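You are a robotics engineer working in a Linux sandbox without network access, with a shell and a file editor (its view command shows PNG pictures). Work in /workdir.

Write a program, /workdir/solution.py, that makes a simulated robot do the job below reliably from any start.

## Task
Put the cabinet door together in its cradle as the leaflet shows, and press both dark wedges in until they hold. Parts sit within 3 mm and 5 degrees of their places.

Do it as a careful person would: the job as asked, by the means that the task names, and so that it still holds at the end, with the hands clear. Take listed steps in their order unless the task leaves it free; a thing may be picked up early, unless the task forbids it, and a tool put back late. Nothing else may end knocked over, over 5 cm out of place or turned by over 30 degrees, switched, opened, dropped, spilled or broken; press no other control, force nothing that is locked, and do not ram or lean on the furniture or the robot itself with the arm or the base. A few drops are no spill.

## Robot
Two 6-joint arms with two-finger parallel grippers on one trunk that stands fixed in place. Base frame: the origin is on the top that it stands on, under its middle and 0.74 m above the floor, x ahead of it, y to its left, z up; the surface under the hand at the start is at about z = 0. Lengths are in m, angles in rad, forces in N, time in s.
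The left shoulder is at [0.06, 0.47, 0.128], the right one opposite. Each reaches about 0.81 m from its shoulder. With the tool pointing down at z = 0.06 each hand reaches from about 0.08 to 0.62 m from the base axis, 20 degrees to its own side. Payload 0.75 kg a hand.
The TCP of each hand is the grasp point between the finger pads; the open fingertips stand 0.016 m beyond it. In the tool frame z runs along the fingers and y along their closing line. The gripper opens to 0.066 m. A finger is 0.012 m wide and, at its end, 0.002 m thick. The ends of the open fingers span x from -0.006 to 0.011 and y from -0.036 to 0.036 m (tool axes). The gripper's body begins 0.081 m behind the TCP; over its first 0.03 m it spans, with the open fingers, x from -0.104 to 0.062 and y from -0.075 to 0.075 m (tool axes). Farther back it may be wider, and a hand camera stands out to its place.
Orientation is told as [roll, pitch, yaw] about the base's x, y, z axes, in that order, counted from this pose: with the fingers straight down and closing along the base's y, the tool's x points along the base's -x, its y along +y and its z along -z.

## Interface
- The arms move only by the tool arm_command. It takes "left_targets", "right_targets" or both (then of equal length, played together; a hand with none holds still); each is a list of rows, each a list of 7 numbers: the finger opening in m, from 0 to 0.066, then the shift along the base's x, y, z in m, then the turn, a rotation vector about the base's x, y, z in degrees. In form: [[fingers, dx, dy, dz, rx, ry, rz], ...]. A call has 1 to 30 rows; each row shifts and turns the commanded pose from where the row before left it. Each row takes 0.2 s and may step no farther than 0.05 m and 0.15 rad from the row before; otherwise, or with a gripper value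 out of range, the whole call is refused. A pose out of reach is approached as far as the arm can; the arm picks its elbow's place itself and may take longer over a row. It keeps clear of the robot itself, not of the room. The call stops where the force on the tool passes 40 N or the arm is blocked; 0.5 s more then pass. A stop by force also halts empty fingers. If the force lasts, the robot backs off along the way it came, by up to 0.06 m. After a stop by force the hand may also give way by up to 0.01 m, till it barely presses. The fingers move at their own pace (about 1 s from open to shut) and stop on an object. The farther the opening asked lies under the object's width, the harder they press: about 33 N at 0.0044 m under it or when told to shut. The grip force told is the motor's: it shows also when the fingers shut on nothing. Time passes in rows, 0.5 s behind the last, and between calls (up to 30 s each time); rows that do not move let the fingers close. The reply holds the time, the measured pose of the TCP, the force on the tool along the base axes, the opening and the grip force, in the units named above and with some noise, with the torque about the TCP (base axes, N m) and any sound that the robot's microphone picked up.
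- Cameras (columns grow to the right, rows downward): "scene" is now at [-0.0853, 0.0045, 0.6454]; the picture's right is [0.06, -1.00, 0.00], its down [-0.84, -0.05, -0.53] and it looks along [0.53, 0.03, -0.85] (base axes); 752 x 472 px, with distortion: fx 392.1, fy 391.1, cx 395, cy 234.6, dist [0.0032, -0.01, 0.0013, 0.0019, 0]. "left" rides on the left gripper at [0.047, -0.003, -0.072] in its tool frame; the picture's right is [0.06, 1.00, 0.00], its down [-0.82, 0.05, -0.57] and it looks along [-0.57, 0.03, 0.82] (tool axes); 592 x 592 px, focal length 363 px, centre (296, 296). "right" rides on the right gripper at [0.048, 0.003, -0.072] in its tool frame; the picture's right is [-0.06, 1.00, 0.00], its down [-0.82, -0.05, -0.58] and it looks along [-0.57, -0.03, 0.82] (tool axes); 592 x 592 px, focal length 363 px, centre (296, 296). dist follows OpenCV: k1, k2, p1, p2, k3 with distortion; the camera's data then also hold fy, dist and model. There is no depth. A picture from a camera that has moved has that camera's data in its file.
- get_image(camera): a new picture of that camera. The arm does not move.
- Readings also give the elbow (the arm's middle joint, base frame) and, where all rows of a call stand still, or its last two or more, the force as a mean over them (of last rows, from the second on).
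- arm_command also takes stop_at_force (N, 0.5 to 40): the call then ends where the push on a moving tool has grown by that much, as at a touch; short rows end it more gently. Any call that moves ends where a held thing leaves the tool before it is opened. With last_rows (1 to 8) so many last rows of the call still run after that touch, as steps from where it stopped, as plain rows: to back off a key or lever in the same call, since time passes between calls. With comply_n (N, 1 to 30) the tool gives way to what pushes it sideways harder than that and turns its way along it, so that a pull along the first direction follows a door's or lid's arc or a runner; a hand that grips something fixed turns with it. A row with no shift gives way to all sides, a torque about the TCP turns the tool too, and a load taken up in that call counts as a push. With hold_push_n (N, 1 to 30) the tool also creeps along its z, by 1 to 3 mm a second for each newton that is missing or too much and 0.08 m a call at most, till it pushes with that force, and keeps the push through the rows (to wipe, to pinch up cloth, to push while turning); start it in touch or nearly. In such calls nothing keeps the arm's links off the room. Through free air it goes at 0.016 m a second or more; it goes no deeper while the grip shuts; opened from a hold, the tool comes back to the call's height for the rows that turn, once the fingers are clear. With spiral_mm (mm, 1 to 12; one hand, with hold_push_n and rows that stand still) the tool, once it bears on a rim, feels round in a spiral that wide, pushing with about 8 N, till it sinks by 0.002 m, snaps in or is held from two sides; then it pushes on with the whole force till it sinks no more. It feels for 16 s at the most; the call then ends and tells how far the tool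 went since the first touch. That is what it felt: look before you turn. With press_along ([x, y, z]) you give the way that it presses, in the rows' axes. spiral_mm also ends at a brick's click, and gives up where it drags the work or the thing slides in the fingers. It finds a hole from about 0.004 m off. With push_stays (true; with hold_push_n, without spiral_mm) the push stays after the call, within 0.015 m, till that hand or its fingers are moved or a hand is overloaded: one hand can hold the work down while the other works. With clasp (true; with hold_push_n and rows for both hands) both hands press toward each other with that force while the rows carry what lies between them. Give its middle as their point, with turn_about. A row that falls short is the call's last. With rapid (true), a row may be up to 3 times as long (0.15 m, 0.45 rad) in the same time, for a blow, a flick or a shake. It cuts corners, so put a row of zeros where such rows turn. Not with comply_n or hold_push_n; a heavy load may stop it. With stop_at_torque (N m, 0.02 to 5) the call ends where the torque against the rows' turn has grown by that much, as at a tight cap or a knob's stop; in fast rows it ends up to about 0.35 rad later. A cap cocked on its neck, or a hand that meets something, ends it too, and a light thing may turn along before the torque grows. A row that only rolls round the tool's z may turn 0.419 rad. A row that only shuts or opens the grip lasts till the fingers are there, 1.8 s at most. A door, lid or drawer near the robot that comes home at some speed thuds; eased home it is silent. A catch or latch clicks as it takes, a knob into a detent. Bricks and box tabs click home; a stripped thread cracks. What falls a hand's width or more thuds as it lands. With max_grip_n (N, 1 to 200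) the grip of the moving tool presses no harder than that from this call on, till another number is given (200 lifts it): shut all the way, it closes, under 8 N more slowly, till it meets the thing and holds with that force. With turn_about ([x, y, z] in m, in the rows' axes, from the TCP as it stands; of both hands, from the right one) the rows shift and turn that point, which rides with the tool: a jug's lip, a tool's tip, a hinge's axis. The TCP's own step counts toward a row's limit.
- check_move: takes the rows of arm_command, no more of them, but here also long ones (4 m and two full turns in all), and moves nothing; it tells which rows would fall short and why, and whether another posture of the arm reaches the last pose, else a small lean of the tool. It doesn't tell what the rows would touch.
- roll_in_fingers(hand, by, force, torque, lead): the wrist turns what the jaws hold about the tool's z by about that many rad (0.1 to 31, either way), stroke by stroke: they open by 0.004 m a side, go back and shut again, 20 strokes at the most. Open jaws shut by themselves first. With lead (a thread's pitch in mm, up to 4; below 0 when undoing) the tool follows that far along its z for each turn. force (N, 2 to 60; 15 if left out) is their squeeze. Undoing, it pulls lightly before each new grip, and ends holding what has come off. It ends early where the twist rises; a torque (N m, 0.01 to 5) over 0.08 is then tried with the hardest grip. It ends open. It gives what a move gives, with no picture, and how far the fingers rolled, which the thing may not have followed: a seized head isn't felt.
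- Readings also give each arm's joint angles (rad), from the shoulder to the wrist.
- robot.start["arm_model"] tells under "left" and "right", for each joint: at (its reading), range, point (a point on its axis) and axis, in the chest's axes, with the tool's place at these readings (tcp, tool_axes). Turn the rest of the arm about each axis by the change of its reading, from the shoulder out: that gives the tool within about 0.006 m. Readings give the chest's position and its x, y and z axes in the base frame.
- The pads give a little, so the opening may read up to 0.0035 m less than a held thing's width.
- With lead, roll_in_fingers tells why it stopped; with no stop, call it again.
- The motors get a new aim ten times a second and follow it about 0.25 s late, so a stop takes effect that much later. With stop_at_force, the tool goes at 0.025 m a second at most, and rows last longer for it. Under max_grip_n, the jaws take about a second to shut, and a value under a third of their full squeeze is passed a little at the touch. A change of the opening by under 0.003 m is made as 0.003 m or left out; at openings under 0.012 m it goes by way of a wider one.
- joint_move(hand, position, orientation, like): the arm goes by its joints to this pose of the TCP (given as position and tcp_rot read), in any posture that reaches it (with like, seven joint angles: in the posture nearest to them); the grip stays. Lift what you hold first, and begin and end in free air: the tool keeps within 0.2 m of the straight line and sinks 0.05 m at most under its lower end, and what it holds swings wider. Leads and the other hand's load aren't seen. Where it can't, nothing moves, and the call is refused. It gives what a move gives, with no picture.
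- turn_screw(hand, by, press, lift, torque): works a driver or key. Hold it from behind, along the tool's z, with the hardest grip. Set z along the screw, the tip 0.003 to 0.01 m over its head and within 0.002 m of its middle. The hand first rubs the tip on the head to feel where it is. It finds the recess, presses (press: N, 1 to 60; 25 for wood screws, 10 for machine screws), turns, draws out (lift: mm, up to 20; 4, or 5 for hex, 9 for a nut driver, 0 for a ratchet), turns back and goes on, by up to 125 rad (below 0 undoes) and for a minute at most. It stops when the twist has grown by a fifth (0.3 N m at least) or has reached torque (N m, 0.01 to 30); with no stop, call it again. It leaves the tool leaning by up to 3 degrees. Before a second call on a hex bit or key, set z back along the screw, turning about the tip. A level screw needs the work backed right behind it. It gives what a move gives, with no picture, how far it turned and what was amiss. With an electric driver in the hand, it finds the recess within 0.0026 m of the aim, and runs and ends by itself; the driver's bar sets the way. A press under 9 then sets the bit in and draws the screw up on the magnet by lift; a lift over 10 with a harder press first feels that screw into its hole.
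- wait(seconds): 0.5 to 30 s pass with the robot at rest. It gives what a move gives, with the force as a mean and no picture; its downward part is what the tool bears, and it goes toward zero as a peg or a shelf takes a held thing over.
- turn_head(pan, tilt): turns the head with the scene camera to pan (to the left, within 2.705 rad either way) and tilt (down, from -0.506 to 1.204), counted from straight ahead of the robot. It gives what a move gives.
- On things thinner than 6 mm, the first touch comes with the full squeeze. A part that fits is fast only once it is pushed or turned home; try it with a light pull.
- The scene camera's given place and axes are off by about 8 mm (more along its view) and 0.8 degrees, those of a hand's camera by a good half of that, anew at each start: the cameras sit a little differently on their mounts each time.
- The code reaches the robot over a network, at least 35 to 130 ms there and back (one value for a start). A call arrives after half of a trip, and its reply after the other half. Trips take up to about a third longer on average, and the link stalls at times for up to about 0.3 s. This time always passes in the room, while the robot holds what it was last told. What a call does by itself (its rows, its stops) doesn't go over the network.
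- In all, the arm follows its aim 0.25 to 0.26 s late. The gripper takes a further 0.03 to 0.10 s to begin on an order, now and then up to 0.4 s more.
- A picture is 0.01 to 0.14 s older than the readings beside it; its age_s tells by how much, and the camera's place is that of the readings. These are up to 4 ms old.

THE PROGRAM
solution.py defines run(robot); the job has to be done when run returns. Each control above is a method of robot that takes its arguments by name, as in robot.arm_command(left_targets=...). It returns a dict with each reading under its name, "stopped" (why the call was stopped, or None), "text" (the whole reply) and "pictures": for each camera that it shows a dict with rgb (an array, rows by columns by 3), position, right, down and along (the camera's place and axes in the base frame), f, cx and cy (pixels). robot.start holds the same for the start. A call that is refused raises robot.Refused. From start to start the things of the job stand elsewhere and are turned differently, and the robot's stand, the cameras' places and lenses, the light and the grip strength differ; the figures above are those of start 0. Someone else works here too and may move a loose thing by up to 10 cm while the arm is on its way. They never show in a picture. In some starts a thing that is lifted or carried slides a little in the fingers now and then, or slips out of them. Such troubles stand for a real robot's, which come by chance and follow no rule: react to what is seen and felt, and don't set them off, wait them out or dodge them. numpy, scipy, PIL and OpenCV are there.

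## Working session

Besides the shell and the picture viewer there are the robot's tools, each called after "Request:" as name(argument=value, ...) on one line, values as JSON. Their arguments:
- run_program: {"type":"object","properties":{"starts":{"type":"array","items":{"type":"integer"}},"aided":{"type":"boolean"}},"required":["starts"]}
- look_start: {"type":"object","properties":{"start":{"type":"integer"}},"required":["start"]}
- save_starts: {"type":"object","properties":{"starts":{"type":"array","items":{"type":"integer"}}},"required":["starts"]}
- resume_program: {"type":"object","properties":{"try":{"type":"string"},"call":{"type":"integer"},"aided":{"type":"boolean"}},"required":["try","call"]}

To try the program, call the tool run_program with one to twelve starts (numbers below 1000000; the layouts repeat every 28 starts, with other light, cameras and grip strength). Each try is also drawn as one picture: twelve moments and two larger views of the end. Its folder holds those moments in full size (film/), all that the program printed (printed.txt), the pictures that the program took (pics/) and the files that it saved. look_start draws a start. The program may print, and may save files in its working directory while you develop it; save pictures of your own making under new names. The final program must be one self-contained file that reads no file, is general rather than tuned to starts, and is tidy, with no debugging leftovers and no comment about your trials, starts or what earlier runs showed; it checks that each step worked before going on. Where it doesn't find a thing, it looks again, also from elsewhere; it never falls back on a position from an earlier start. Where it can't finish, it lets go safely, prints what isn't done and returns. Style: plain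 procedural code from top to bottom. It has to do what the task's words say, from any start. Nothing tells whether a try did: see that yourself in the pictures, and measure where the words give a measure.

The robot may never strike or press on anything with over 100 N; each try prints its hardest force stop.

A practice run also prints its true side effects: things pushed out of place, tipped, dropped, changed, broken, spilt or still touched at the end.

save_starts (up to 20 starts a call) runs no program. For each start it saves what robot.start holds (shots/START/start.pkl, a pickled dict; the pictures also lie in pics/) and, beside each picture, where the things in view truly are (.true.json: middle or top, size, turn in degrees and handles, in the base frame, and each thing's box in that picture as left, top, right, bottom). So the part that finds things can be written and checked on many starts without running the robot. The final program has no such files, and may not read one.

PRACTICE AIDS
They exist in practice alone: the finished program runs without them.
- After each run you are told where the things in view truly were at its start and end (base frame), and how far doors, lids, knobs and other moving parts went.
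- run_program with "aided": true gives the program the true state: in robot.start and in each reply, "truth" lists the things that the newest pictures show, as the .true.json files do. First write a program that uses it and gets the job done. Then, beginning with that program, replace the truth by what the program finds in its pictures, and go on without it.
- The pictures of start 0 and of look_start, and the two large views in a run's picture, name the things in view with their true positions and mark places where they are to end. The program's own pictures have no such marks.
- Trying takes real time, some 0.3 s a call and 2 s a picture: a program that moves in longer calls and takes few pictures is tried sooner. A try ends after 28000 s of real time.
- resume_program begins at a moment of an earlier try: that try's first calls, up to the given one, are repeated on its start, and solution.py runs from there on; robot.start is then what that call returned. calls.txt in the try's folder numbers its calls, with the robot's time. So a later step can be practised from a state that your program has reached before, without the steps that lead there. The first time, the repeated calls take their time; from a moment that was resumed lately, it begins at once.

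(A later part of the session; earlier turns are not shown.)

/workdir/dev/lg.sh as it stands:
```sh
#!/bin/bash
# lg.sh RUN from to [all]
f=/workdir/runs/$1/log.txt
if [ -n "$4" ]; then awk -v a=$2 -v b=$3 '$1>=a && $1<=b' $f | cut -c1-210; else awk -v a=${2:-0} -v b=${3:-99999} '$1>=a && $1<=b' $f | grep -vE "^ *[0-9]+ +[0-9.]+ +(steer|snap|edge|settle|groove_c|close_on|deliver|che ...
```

```bash
cd /workdir; for r in 238 241 244; do echo == $r; grep -E "TROUBLE|PLAN" runs/048_start$r/log.txt | head -12 | cut -c1-170; done; cat dev/ov.py | head -30; ls runs/048_start238 | head -50
```

```text
== 238
   0    0.0  PLAN {np.str_('panel 2'): 22.256819293805144, np.str_('wedge 1'): 7.938784784004273}
 460  523.7  TROUBLE test drop
 663  788.4  TROUBLE the panel lies where the fingers can't take it
 677  805.4  TROUBLE the panel lies where the fingers can't take it
 691  824.9  TROUBLE the panel lies where the fingers can't take it
 705  841.5  TROUBLE the panel lies where the fingers can't take it
 719  857.9  TROUBLE the panel lies where the fingers can't take it
 735  876.1  TROUBLE the panel lies where the fingers can't take it
 749  893.7  TROUBLE the panel lies where the fingers can't take it
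 763  910.9  TROUBLE the panel lies where the fingers can't take it
 882 1073.0  TROUBLE the panel lies where the fingers can't take it
 896 1089.8  TROUBLE the panel lies where the fingers can't take it
== 241
   0    0.0  PLAN {np.str_('panel 1'): 4.00862553984061, np.str_('wedge 1'): 2.64926935593295}
  99  146.4  TROUBLE the rail has shifted
 389  468.9  TROUBLE test drop
 438  535.5  TROUBLE a move was stopped: stopped in row 5 (right hand): the force on the tool passed its limit at 46 N (the readings are from after the stop); the command
 457  558.9  TROUBLE a move was stopped: stopped in row 1 (right hand): the force on the tool passed its limit at 53 N (the readings are from after the stop); the command
 751  869.0  TROUBLE test drop
 883 1033.4  TROUBLE the fingers did not get hold of the wedge
 896 1055.2  TROUBLE the wedge has shifted
== 244
   0    0.0  PLAN {np.str_('rail 2'): 7.892725934357743, np.str_('panel 2'): 2.267677180668344}
 207  272.3  TROUBLE test drop
 303  392.4  TROUBLE the left arm can't follow a straight line here
 303  392.4  TROUBLE the left arm can't follow a straight line here
 303  392.4  TROUBLE the left arm can't follow a straight line here
 303  392.4  TROUBLE the left arm can't follow a straight line here
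 303  392.4  TROUBLE the left arm can't follow a straight line here
 303  392.4  TROUBLE the left arm can't follow a straight line here
 303  392.4  TROUBLE the left arm can't follow a straight line here
 304  393.6  TROUBLE the left arm can't follow a straight line here
 539  654.6  TROUBLE test drop
# overlay: python dev/ov.py RUN thing n1 n2 ... [-z scale] : crops round the thing with edge samples
exec(open('/workdir/dev/lib.py').read())
from PIL import Image
def load_view(run,n,L=None):
    L=L or pickle.load(open(f'/workdir/runs/{run}/log.pkl','rb'))
    v=dict([v for v in L['views'] if v['n']==n][0])
    fs=sorted(glob.glob(f'/workdir/runs/{run}/pics/[0-9]*_*.png'),key=lambda f:int(os.path.basename(f).split('_')[0]))
    fs=[f for f in fs if not os.path.basename(f).startswith('000')]
    f=fs[[u['n'] for u in L['views']].index(n)+len(fs)-len(L['views'])]
    j=json.load(open(f[:-4]+'.json'));j['rgb']=np.array(Image.open(f).convert('RGB'))
    v['image']=view_of(j)['image'];v['robot']=[(SHAPES[k],T) for k,T in v['robot']];return v
if __name__=='__main__':
    run,name=sys.argv[1:3];ims=[];L=pickle.load(open(f'/workdir/runs/{run}/log.pkl','rb'))
    for n in [int(a) for a in sys.argv[3:] if a[0]!='-']:
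        v=load_view(run,n,L);job={'things':v['things']}
        if name=='all': im=dots(v,bodies_of(job),range(len(bodies_of(job))));ims.append(im);continue
        t=v['things'][name];B=[(SHAPES[t['kind']],t['pose'])]+bodies_of(job,name)
        px,d=project(v,apply(t['pose'],B[0][0]['points']));px=np.clip(px[d>.02],0,v['size']-1)
        c=(px.min(0)+px.max(0))/2;r=max(np.ptp(px,axis=0).max()/2+15,40);s=240/r
        S=max(1,int(np.ceil(s)));im=dots(v,B,[0],S) if '-raw' not in sys.argv else cv2.resize(np.clip(v['image'],0,255).astype(np.uint8),None,fx=S,fy=S,interpolation=cv2.INTER_CUBIC)
        im=cv2.warpAffine(im,np.array([[s/S,0,240-s*c[0]],[0,s/S,240-s*c[1]]]),(480,480));ims.append(im)
    grid(ims,min(len(ims),3))
calls.txt
ck_0055.pkl
ck_0076.pkl
ck_0121.pkl
ck_0150.pkl
ck_0196.pkl
ck_0224.pkl
ck_0310.pkl
ck_0340.pkl
ck_0398.pkl
ck_0427.pkl
ck_0460.pkl
ck_0496.pkl
ck_0526.pkl
ck_0557.pkl
ck_0585.pkl
ck_0616.pkl
ck_0646.pkl
ck_0663.pkl
ck_0677.pkl
ck_0691.pkl
ck_0705.pkl
ck_0719.pkl
ck_0735.pkl
ck_0749.pkl
ck_0763.pkl
ck_0787.pkl
ck_0802.pkl
ck_0833.pkl
ck_0865.pkl
ck_0882.pkl
ck_0896.pkl
ck_0918.pkl
ck_0949.pkl
ck_0966.pkl
ck_0980.pkl
ck_0994.pkl
ck_1008.pkl
ck_1022.pkl
ck_1036.pkl
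ck_1060.pkl
ck_1077.pkl
ck_1093.pkl
ck_1107.pkl
ck_1121.pkl
ck_1139.pkl
ck_1153.pkl
ck_1167.pkl
ck_1181.pkl
ck_1197.pkl
```

View /workdir/runs/048_start238/film.png

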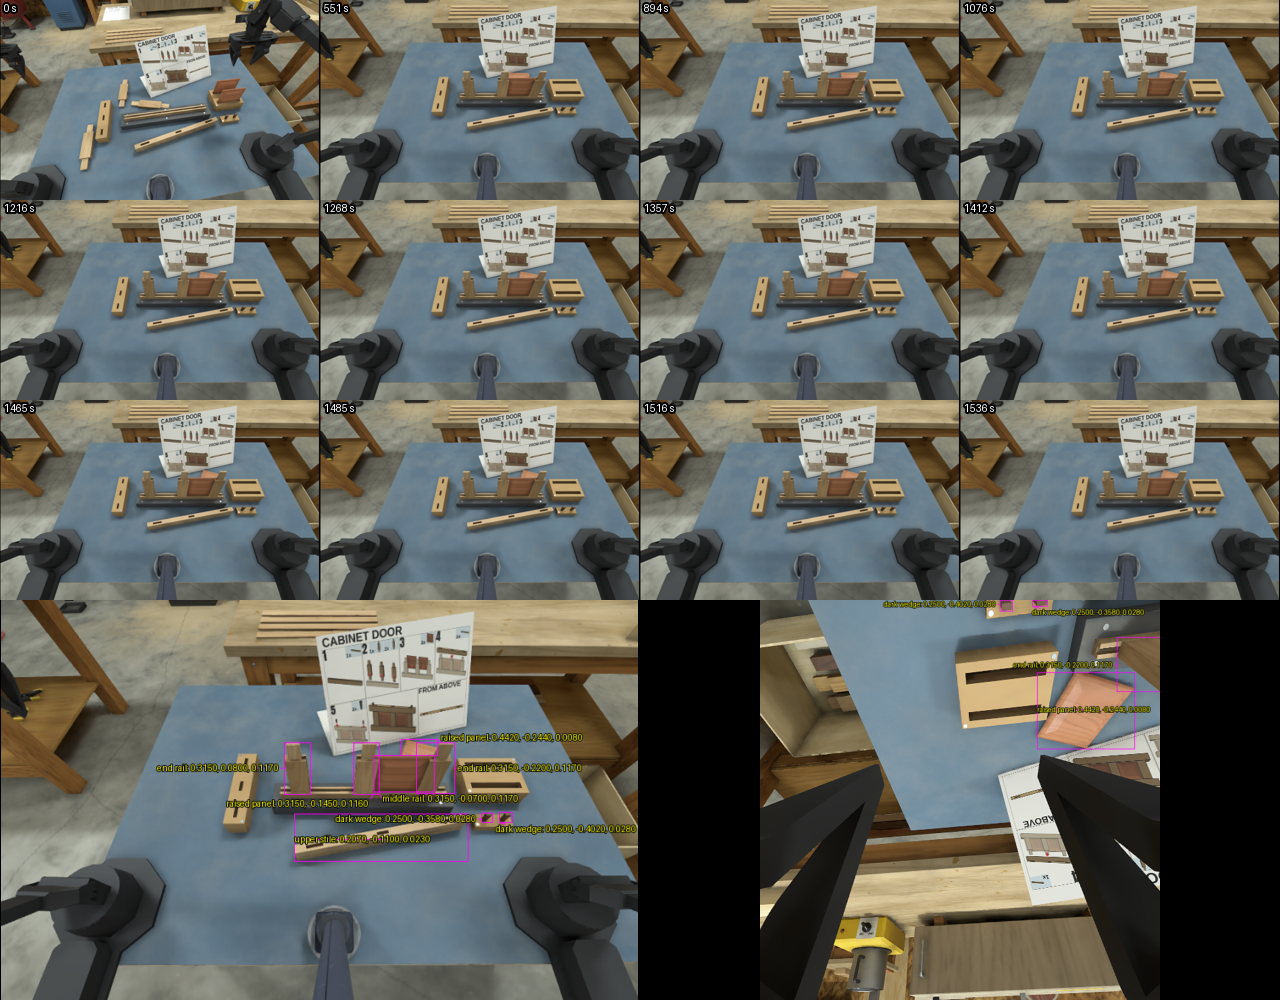

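```bash
cd /workdir && dev/lg.sh 048_start238 455 665 a | grep -vE "snap|recall|-> False|-> None|edge \[|settle" | cut -c1-170 | head -90
```

```text
 455  516.0    refit panel 2 1 454:s0.88 w0.54 n54 455:s0.77 w0.52 n23 moved [-0.2 0.0 -0.1|0.4 0.3 0.1] [ 244.02 -121.84  289.36]
 458  521.2   put panel 2 left seat [318.63   8.97 116.  ] cost 0.2
 459  522.3    TEST DROP
 460  523.7    TEXT heard: thud
 460  523.7  TROUBLE test drop
 478  546.0  find 
 478  546.0   find panel
 478  546.0    -> score 0.74 s0.85 w0.37 n105 [ 438.18 -177.03    7.52]
 480  550.5  take_one ['panel 2']
 480  550.5   drag panel 2
 483  558.4    feel_down 
 484  560.0      steer r [2.0 2.2 -42.6|-0.1 -0.2 -0.5] miss [0.9 -0.5 1.1|0.1 0.1 -0.3] F [ 1. -0.  1.]
 489  564.8      -> 0.4
 490  565.6     steer r [0.2 -0.2 -5.0|-0.0 0.4 0.2] miss [0.4 0.7 -0.4|-0.0 -0.3 0.2] F [-1. -0.  1.]
 491  566.4     steer r [-0.4 -0.7 -5.0|0.0 0.3 -0.2] miss [0.6 1.5 3.7|0.5 0.0 -0.1] F [-1. -1.  8.]
 492  567.1     steer r [-0.6 -1.5 -5.0|-0.5 -0.0 0.1] miss [0.5 1.4 5.0|0.6 -0.2 -0.1] F [-2. -2. 15.]
 492  567.1     -> [ 438.8  -175.42   14.93]
 493  568.7    steer r [0.0 -40.0 -3.0|0.0 0.0 0.0] miss [0.5 2.0 3.1|0.1 -0.7 0.1] F [2. 2. 2.]
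 494  570.3    steer r [0.0 0.0 45.0|0.0 0.0 0.0] miss [0.6 -2.2 -0.8|-0.2 0.0 0.0] F [ 0. -0. -2.]
 509  587.5   -> loose
 511  589.2  take_one ['panel 2']
 511  589.2   drag panel 2
 514  596.7    feel_down 
 515  598.3      steer r [1.9 2.8 -42.3|-0.1 -0.2 -0.6] miss [1.6 -0.3 0.6|-0.0 0.1 -0.4] F [1. 1. 1.]
 520  603.1      -> 1.7
 521  603.9     steer r [1.0 1.2 -5.0|0.4 0.1 0.2] miss [-0.7 0.3 -0.3|0.0 0.2 -0.1] F [-1. -0.  1.]
 522  604.7     steer r [0.7 -0.3 -5.0|-0.0 -0.2 0.1] miss [0.4 1.1 4.8|0.4 -0.3 0.1] F [-1. -0. 14.]
 522  604.7     -> [ 439.56 -211.82   14.76]
 523  606.2    steer r [0.0 -40.0 -3.0|0.0 0.0 0.0] miss [1.9 3.0 3.3|0.4 -0.9 0.5] F [3. 3. 3.]
 524  607.8    steer r [0.0 0.0 45.0|0.0 0.0 0.0] miss [-0.0 -4.4 -2.5|-0.3 0.2 -0.3] F [ 0.  0. -1.]
 539  627.4   -> loose
 541  629.5  take_one ['panel 2']
 541  629.5   drag panel 2
 544  636.8    feel_down 
 545  638.4      steer r [0.9 1.9 -43.0|-0.1 -0.1 -0.5] miss [0.8 0.2 -0.0|-0.1 0.0 -0.1] F [ 0. -1.  0.]
 550  643.2      -> 0.6
 551  644.0     steer r [0.6 0.2 -5.0|0.1 0.2 -0.1] miss [0.7 1.0 1.2|0.2 -0.4 0.0] F [-0. -0.  1.]
 552  644.8     steer r [-0.7 -1.0 -5.0|-0.2 0.4 -0.0] miss [0.0 1.0 2.7|0.4 -0.2 0.2] F [-1.  1. 11.]
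 553  645.5     steer r [-0.0 -1.0 -5.0|-0.4 0.2 -0.2] miss [0.0 1.0 5.0|0.4 -0.2 -0.4] F [-5. -0. 13.]
 553  645.5     -> [ 442.23 -247.21   14.71]
 554  647.1    steer r [-15.3 37.0 -3.0|0.0 0.0 0.0] miss [6.2 -6.3 3.2|-0.0 -0.7 -0.5] F [-3. -5.  8.]
 555  648.7    steer r [0.0 0.0 45.0|0.0 0.0 0.0] miss [-2.6 2.0 -1.6|-0.1 0.1 0.1] F [ 0. -0. -1.]
 570  666.9   -> loose
 572  668.9  take_one ['panel 2']
 572  668.9   drag panel 2
 575  677.3    feel_down 
 576  678.9      steer r [1.9 2.8 -42.2|-0.1 -0.1 -0.2] miss [-0.1 -0.4 -0.4|-0.1 0.0 0.1] F [-0.  0.  1.]
 579  681.8      -> 0.3
 580  682.6     steer r [-0.1 -0.2 -5.0|0.0 0.1 -0.2] miss [0.1 0.2 0.0|0.1 -0.2 -0.2] F [-0. -0.  5.]
 581  683.4     steer r [-0.1 -0.2 -5.0|-0.1 0.2 0.2] miss [0.3 0.3 4.9|0.2 -0.1 -0.0] F [-1. -3. 14.]
 581  683.4     -> [ 433.4  -216.89   14.58]
 582  685.0    steer r [0.0 -40.0 -3.0|0.0 0.0 0.0] miss [1.1 4.2 3.1|0.7 -0.7 0.2] F [3. 2. 4.]
 583  686.5    steer r [0.0 0.0 45.0|0.0 0.0 0.0] miss [1.1 -3.8 -2.4|-0.2 0.3 -0.4] F [-0.  0. -1.]
 598  704.2   -> loose
 600  706.5  take_one ['panel 2']
 600  706.5   drag panel 2
 603  714.8    feel_down 
 604  716.4      steer r [0.1 0.0 -40.2|-0.1 0.1 0.2] miss [-0.0 -0.7 -0.4|-0.2 -0.2 -0.0] F [ 0. -0.  1.]
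 609  721.2      -> 1.3
 610  722.0     steer r [-0.8 0.9 -5.0|-0.1 0.5 0.3] miss [0.1 -0.2 0.0|0.1 0.1 0.3] F [-1. -1.  2.]
 611  722.8     steer r [-0.1 0.2 -5.0|-0.1 -0.1 -0.3] miss [0.8 0.4 5.3|0.2 -0.3 0.3] F [-3. -1. 14.]
 611  722.8     -> [ 391.31 -252.91   14.9 ]
 612  724.3    steer r [0.0 40.0 -3.0|0.0 0.0 0.0] miss [3.9 -1.9 2.8|-0.1 -0.3 -0.4] F [-2. -4.  7.]
 613  725.9    steer r [0.0 0.0 45.0|0.0 0.0 0.0] miss [-2.2 2.1 -1.1|-0.1 0.4 0.1] F [-0. -0. -1.]
 629  746.5   -> loose
 631  748.5  take_one ['panel 2']
 631  748.5   drag panel 2
 634  755.6    feel_down 
 635  757.2      steer r [2.5 2.1 -42.7|0.1 0.1 -0.4] miss [-0.4 0.7 -0.3|0.2 0.2 -0.0] F [1. 0. 1.]
 640  762.0      -> 1.0
 641  762.8     steer r [-0.5 -0.7 -5.0|-0.3 0.1 0.0] miss [1.2 0.1 -0.5|-0.1 -0.2 0.2] F [-1.  0.  2.]
 642  763.6     steer r [-1.2 -0.1 -5.0|0.1 0.2 -0.2] miss [1.9 0.4 4.8|0.1 -0.3 -0.2] F [-2. -2. 10.]
 642  763.6     -> [ 441.18 -213.99   14.66]
 643  765.1    steer r [0.0 -40.0 -3.0|0.0 0.0 0.0] miss [1.0 4.0 3.5|0.7 -0.7 -0.1] F [3. 3. 3.]
 644  766.7    steer r [0.0 0.0 45.0|0.0 0.0 0.0] miss [0.4 -4.3 -1.5|-0.3 0.2 -0.0] F [ 1.  0. -2.]
 661  786.5   -> loose
 663  788.4  take_one ['panel 2']
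 663  788.4   drag panel 2
 663  788.4  TROUBLE the panel lies where the fingers can't take it
```

```bash
cd /workdir && dev/lg.sh 048_start241 389 470 a | grep -vE "snap|recall|-> False|-> None|settle" | cut -c1-190 | head -70; echo; dev/lg.sh 048_start244 280 320 a | grep -vE "snap|recall|-> False|-> None|settle" | cut -c1-190 | head -60
```

```text
 389  468.9    TEXT heard: thud
 389  468.9  TROUBLE test drop
 406  488.8  find 
 406  488.8   find panel
 406  488.8    -> score 0.82 s0.44 w0.29 n171 [ 363.64 -356.75  117.82]
 410  497.3   -> placed
 422  511.6  find 
 422  511.6   find panel
 422  511.6    -> score 0.77 s0.86 w0.41 n188 [ 369.74 -361.89  111.13]
 424  517.3  take_one ['panel 1', 'panel 2']
 424  517.3   scoop panel 1 right clx ap[ 0.  0. -1.] pin[ 0 -2 32] cost -1.3 open 0.035
 429  523.8    refit panel 1 1 428:s0.86 w0.46 n74 429:s0.92 w0.40 n100 moved [0.1 0.1 0.1|0.1 0.0 0.0] seat [60.4 -211.0 -4.8|0.1 25.9 0.0]
 430  526.2     steer r [30.4 1.7 -19.9|-0.1 0.6 -0.1] miss [-1.8 1.9 -1.3|-0.0 0.0 0.2] F [-3. -1. -1.]
 431  527.2     edge [[-1.8, 1.9, -1.3]] -> [[0.6, -0.0, 2.1]] F [ 1. -0. -1.]
 432  528.2     edge [[0.6, -0.0, 2.1]] -> [[-0.0, -0.8, 0.9]] F [-1. -0. -0.]
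 433  529.1     edge [[-0.0, -0.8, 0.9]] -> [[0.2, -0.6, -0.3]] F [-2. -0.  0.]
 434  530.1     edge [[0.2, -0.6, -0.3]] -> [[0.3, -0.7, -0.6]] F [-1. -1.  0.]
 435  531.1     edge [[0.3, -0.7, -0.6]] -> [[0.5, -0.2, -0.6]] F [-1. -1.  1.]
 435  531.1     -> 0.8
 436  532.9    steer r [-26.7 0.1 -53.4|-0.2 -0.2 0.0] miss [0.9 0.7 1.2|0.3 -0.3 -0.2] F [4. 0. 0.]
 437  533.8    steer r [-0.8 -0.7 -3.2|-0.3 0.3 0.2] miss [-0.0 1.2 -0.3|-0.2 0.1 0.1] F [-3. -0.  4.]
 438  535.5    STOPPED arm_command stopped in row 5 (right hand): the force on the tool passed its limit at 46 N (the readings are from after the stop); the commanded pose is now the measure
 438  535.5  TROUBLE a move was stopped: stopped in row 5 (right hand): the force on the tool passed its limit at 46 N (the readings are from after the stop); the commanded pose is now the m
 442  540.8  take_one ['panel 1', 'panel 2']
 442  540.8   scoop panel 1 right clx ap[ 0.  0. -1.] pin[ 0  2 32] cost -1.3 open 0.066
 447  546.6    refit panel 1 1 446:s0.91 w0.48 n71 447:s0.86 w0.39 n114 moved [0.4 0.0 0.3|-0.1 -0.5 -0.1] seat [60.8 -211.0 -4.5|0.1 25.4 -0.1]
 448  549.0     steer r [30.3 1.9 -19.2|-0.3 -0.0 0.4] miss [-1.1 0.3 -1.8|-0.2 0.3 -0.1] F [-2. -0. -1.]
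 449  550.0     edge [[-1.2, 0.3, -1.8]] -> [[0.8, 0.1, 1.4]] F [ 0.  1. -2.]
 450  551.0     edge [[0.8, 0.1, 1.4]] -> [[0.4, -0.3, -0.3]] F [-3. -1. -0.]
 451  552.0     edge [[0.4, -0.3, -0.3]] -> [[0.2, -0.5, -0.2]] F [-1. -1. -1.]
 452  553.0     edge [[0.2, -0.5, -0.2]] -> [[0.2, -0.4, -0.1]] F [-2. -1. -1.]
 453  554.0     edge [[0.2, -0.4, -0.1]] -> [[0.3, -0.3, 0.0]] F [-1. -1. -1.]
 453  554.0     -> 0.4
 454  556.0    steer r [-26.0 0.2 -54.2|0.0 -0.0 -0.0] miss [0.6 1.1 2.8|-0.1 -0.3 0.2] F [2. 2. 0.]
 455  556.7    steer r [-0.5 -1.1 -4.8|0.1 0.3 -0.2] miss [-1.0 1.4 0.5|0.2 -0.0 0.2] F [0. 1. 1.]
 456  558.1    steer r [-32.0 -1.6 -0.6|-0.2 0.0 -0.2] miss [19.7 -2.7 3.1|0.6 -3.3 -0.2] F [33.  7. -7.]
 457  558.9    STOPPED arm_command stopped in row 1 (right hand): the force on the tool passed its limit at 53 N (the readings are from after the stop); the commanded pose is now the measure
 457  558.9  TROUBLE a move was stopped: stopped in row 1 (right hand): the force on the tool passed its limit at 53 N (the readings are from after the stop); the commanded pose is now the m
 462  564.5  take_one ['panel 1', 'panel 2']
 462  564.5   scoop panel 1 right clx ap[ 0.  0. -1.] pin[ 0  2 32] cost -0.7 open 0.035
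 467  570.4    refit panel 1 1 466:s0.87 w0.46 n74 467:s0.94 w0.40 n87 moved [0.5 -0.0 0.5|-0.1 -0.6 -0.1] seat [61.4 -211.0 -4.0|0.0 24.8 -0.2]
 468  572.8     steer r [30.2 2.3 -18.6|-0.4 -0.1 0.6] miss [-0.8 -0.4 -0.4|-0.1 0.1 0.3] F [-3. -1. -1.]
 469  573.8     edge [[-0.8, -0.4, -0.4]] -> [[0.4, -0.1, -0.6]] F [-2. -2. -0.]
 470  574.7     edge [[0.4, -0.1, -0.6]] -> [[0.8, -0.3, 0.0]] F [ 0.  0. -1.]

 280  363.1     edge [[-0.4, -0.7, -0.1]] -> [[-0.6, -0.1, -0.7]] F [1. 0. 0.]
 281  364.1     edge [[-0.6, -0.1, -0.7]] -> [[-0.2, 1.9, -1.7]] F [-1.  0.  0.]
 282  365.1     edge [[-0.2, 1.9, -1.7]] -> [[-0.8, 1.2, -1.5]] F [ 1. -0. -1.]
 283  366.1     edge [[-0.8, 1.2, -1.5]] -> [[-0.8, 0.5, -1.5]] F [ 2. -1. -2.]
 283  366.1     -> 1.1
 286  367.2    refit rail 2 1 285:s0.93 w0.63 n154 moved [0.8 0.3 0.0|-0.1 0.3 -0.5] seat [0.1 -2.2 46.6|0.9 -0.1 -0.6]
 286  367.2    lower 
 287  369.2     edge [[-0.4, 0.5, 5.0]] -> [[-0.0, -1.4, -0.5]] F [-1.  0.  1.]
 288  370.2     edge [[-0.0, -1.4, 5.0]] -> [[0.1, -1.3, 3.9]] F [ 2. -0.  4.]
 288  370.2     wiggle 36.2
 289  374.4      -> [35.16]
 292  375.6    refit rail 2 1 291:s0.88 w0.61 n186 moved [-0.7 -0.8 0.4|0.1 -0.9 1.0] seat [1.0 0.0 35.7|-0.2 0.7 0.9]
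 292  375.6    lower 
 293  377.5     edge [[0.4, 0.3, 5.0]] -> [[0.4, 0.2, 4.5]] F [-3.  1.  3.]
 293  377.5     wiggle 30.7
 294  381.8      -> [33.86]
 297  382.9    refit rail 2 1 296:s0.82 w0.60 n191 moved [-0.4 0.1 0.4|-0.3 -0.4 1.2] seat [0.7 -0.5 34.1|0.4 0.0 1.4]
 297  382.9    lower 
 298  384.9     edge [[-0.7, -0.3, 5.0]] -> [[-0.6, -0.7, 4.8]] F [-2.  1. 11.]
 298  384.9     wiggle 29.1
 299  389.2      -> [33.26]
 302  390.3    refit rail 2 1 301:s0.85 w0.60 n152 moved [0.2 -0.1 -0.0|-0.3 -0.6 1.2] seat [0.2 -0.1 33.0|0.6 0.0 1.3]
 302  390.3    lower 
 303  392.4     edge [[-0.1, -1.0, 5.0]] -> [[-0.2, -1.1, 4.4]] F [-2.  2.  8.]
 303  392.4     wiggle 28.0
 303  392.4  TROUBLE the left arm can't follow a straight line here
 303  392.4  deliver 
 303  392.4  TROUBLE the left arm can't follow a straight line here
 303  392.4  deliver 
 303  392.4  TROUBLE the left arm can't follow a straight line here
 303  392.4  deliver 
 303  392.4  TROUBLE the left arm can't follow a straight line here
 303  392.4  deliver 
 303  392.4  TROUBLE the left arm can't follow a straight line here
 303  392.4  deliver 
 303  392.4  TROUBLE the left arm can't follow a straight line here
 303  392.4  deliver 
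 303  392.4  TROUBLE the left arm can't follow a straight line here
 303  392.4  deliver 
 304  393.6  TROUBLE the left arm can't follow a straight line here
```

```bash
cd /workdir; ls; wc -l src/*.py; diff -r src v/src_044 && echo same
```

```text
dev
pics
runs
shots
solution.py
src
start0
v
    82 src/a_base.py
   107 src/b_kin.py
   167 src/c_shapes.py
   423 src/d_see.py
   195 src/e_plan.py
   396 src/f_move.py
   228 src/g_find.py
   600 src/h_carry.py
   420 src/i_job.py
  2618 total
same
```

```bash
cd /workdir; cat src/a_base.py src/b_kin.py
```

```text
"""Puts the cabinet door together in its cradle and presses the two wedges in.

The cradle and the racks are found first. Every later picture is fitted to
their edges, which calibrates both arms as the work goes on. Each part is then
found, picked up, measured in the hand, handed over where that gives a better
hold, steered into its place and checked there.

Poses are 4 x 4 matrices in the base frame. A part's own axes are x through
its thickness, y along the door and z upward, as it sits in the finished door.
"""
import itertools

import cv2
import numpy as np
from scipy.spatial import ConvexHull
from scipy.spatial.transform import Rotation

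HANDS = ("left", "right")
OTHER = {"left": "right", "right": "left"}
OPEN = 0.066


# ---------------------------------------------------------------- poses

def rotation(vector):
    return cv2.Rodrigues(np.asarray(vector, float))[0]


def pose(axes=np.eye(3), place=(0, 0, 0)):
    """A pose, or an array of poses for an array of axes."""
    result = np.zeros(np.shape(axes)[:-2] + (4, 4))
    result[..., :3, :3], result[..., :3, 3], result[..., 3, 3] = axes, place, 1
    return result


def shift(x=0.0, y=0.0, z=0.0):
    return pose(place=(x, y, z))


def turn(x=0.0, y=0.0, z=0.0):
    return pose(rotation((x, y, z)))


def inverse(frame):
    return pose(frame[:3, :3].T, -frame[:3, :3].T @ frame[:3, 3])


def apply(frame, points):
    return np.asarray(points) @ frame[:3, :3].T + frame[:3, 3]


def nudged(frame, change):
    """The frame shifted by change[:3] and turned about its origin by change[3:]."""
    return pose(rotation(change[3:]) @ frame[:3, :3], frame[:3, 3] + change[:3])


def difference(goal, frame):
    """The change that nudges frame onto goal."""
    spin = Rotation.from_matrix(goal[:3, :3] @ frame[:3, :3].T).as_rotvec()
    return np.r_[goal[:3, 3] - frame[:3, 3], spin]


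def length(vector):
    return float(np.linalg.norm(vector))


def unit(vector):
    return np.asarray(vector, float) / length(vector)


def spread_of(place, angle):
    """Covariance of a pose that is known to so many metres and radians."""
    return np.diag(np.r_[np.ones(3) * place, np.ones(3) * angle] ** 2)


def carried_to(origin, point):
    """Maps a small change of a body, told at origin, to the same change told at point."""
    result = np.eye(6)
    result[:3, 3:] = np.cross(np.eye(3), point - origin).T
    return result


# ---------------------------------------------------------------- arms

SIDE = {"left": -1.0, "right": 1.0}
SHOULDER = {"left": np.array([0.06, 0.47, 0.128]), "right": np.array([0.06, -0.47, 0.128])}
UPPER_ARM = np.array([0.06, 0.0, 0.3])
FOREARM, WRIST = 0.3, 0.1997
JOINT_AXIS = (2, 1, 1, 2, 1, 2)
LOWEST = np.array([-2.95, -1.7, 0.42, -2.95, -1.75, -2.95])
HIGHEST = np.array([2.95, 1.15, 3.0, 2.95, 2.12, 2.95])
TOOL_DOWN = np.diag([-1.0, 1.0, -1.0])

# An arm's errors: its base (shift, turn), its six joint zeros, its camera's mount (shift, turn).
ERROR_SPREAD = np.r_[[0.010] * 3, [0.015] * 3, 0.01, 0.012, 0.012, 0.045, 0.035, 0.045,
                     [0.005] * 3, [0.008] * 3]
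NO_ERRORS = np.zeros(18)


def about(axis, angles):
    """Rotations about one of the three axes, for an array of angles."""
    result = np.zeros(np.shape(angles) + (3, 3))
    i, j = (axis + 1) % 3, (axis + 2) % 3
    result[..., axis, axis] = 1
    result[..., i, i] = result[..., j, j] = np.cos(angles)
    result[..., j, i] = np.sin(angles)
    result[..., i, j] = -np.sin(angles)
    return result


def links(hand, joints, errors):
    """Axes and origins of the six links; the last one has its origin at the TCP."""
    joints = np.asarray(joints) + errors[6:12]
    axes = rotation(errors[3:6])
    origin = SHOULDER[hand] + errors[:3] + np.zeros(joints.shape[:-1] + (3,))
    all_axes, origins = [], []
    for k, axis in enumerate(JOINT_AXIS):
        if k == 2:
            origin = origin + axes @ UPPER_ARM
        if k in (3, 5):
            origin = origin + axes[..., 2] * (FOREARM if k == 3 else WRIST)
        axes = axes @ about(axis, joints[..., k] * (SIDE[hand] if axis == 2 else 1))
        all_axes.append(axes)
        origins.append(origin)
    return all_axes, origins


def tool_pose(hand, joints, errors):
    axes, origins = links(hand, joints, errors)
    return pose(axes[5], origins[5])


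def postures(hand, tools, errors):
    """Joint readings for an array of tool poses, with the wrist either way round; NaN if none."""
    base = rotation(errors[3:6])
    wrist = (tools[..., :3, 3] - WRIST * tools[..., :3, 2] - SHOULDER[hand] - errors[:3]) @ base
    upper, lean = length(UPPER_ARM), np.arctan2(UPPER_ARM[0], UPPER_ARM[2])
    reach = np.linalg.norm(wrist, axis=-1)
    reach = np.where((reach < upper + FOREARM - 0.004) & (reach > 0.1), reach, np.nan)
    waist = np.arctan2(wrist[..., 1], wrist[..., 0])
    rise = (np.arctan2(np.hypot(wrist[..., 0], wrist[..., 1]), wrist[..., 2])
            - np.arccos((upper ** 2 + reach ** 2 - FOREARM ** 2) / (2 * upper * reach)))
    bend = np.arccos((reach ** 2 - upper ** 2 - FOREARM ** 2) / (2 * upper * FOREARM))
    rest = np.swapaxes(base @ about(2, waist) @ about(1, rise + bend), -1, -2) @ tools[..., :3, :3]
    result = []
    for way in (1, -1):
        joints = np.stack([
            SIDE[hand] * waist, rise - lean, bend + lean,
            SIDE[hand] * np.arctan2(way * rest[..., 1, 2], way * rest[..., 0, 2]),
            way * np.arccos(np.clip(rest[..., 2, 2], -1, 1)),
            SIDE[hand] * np.arctan2(way * rest[..., 2, 1], -way * rest[..., 2, 0])], -1) - errors[6:12]
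        joints[~((joints > LOWEST) & (joints < HIGHEST)).all(-1)] = np.nan
        result.append(joints)
    return np.array(result)


def joint_slopes(hand, axes, origins, point):
    """How a frame at this point of the hand shifts and turns with each joint."""
    lines = np.array([axes[k][:, axis] * (SIDE[hand] if axis == 2 else 1) for k, axis in enumerate(JOINT_AXIS)])
    return np.c_[np.cross(lines, point - np.array(origins)), lines].T


def camera_model(arm, joints):
    """The hand camera's pose at these readings, and how it changes with the arm's errors."""
    hand, errors = arm["hand"], arm["errors"]
    axes, origins = links(hand, joints, errors)
    camera = pose(axes[5], origins[5]) @ nudged(arm["mount"], errors[12:])
    slope = np.zeros((6, 18))
    slope[:, :6] = carried_to(origins[0], camera[:3, 3])
    slope[:, 6:12] = joint_slopes(hand, axes, origins, camera[:3, 3])
    slope[:3, 12:15] = slope[3:, 15:] = axes[5]
    return camera, slope


def calibrate(arm):
    """Fits the arm's errors to all the camera poses that its pictures have given."""
    for round_ in range(5):
        weight = np.diag(ERROR_SPREAD ** -2.0)
        pull = -weight @ arm["errors"]
        for joints, seen, trust in arm["sightings"]:
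            camera, slope = camera_model(arm, joints)
            miss = difference(seen, camera)
            trust = trust / (1 + (miss @ trust @ miss / 60 if round_ > 1 else 0))
            weight += slope.T @ trust @ slope
            pull += slope.T @ trust @ miss
        arm["doubt"] = np.linalg.inv(weight)
        arm["errors"] = arm["errors"] + arm["doubt"] @ pull
```

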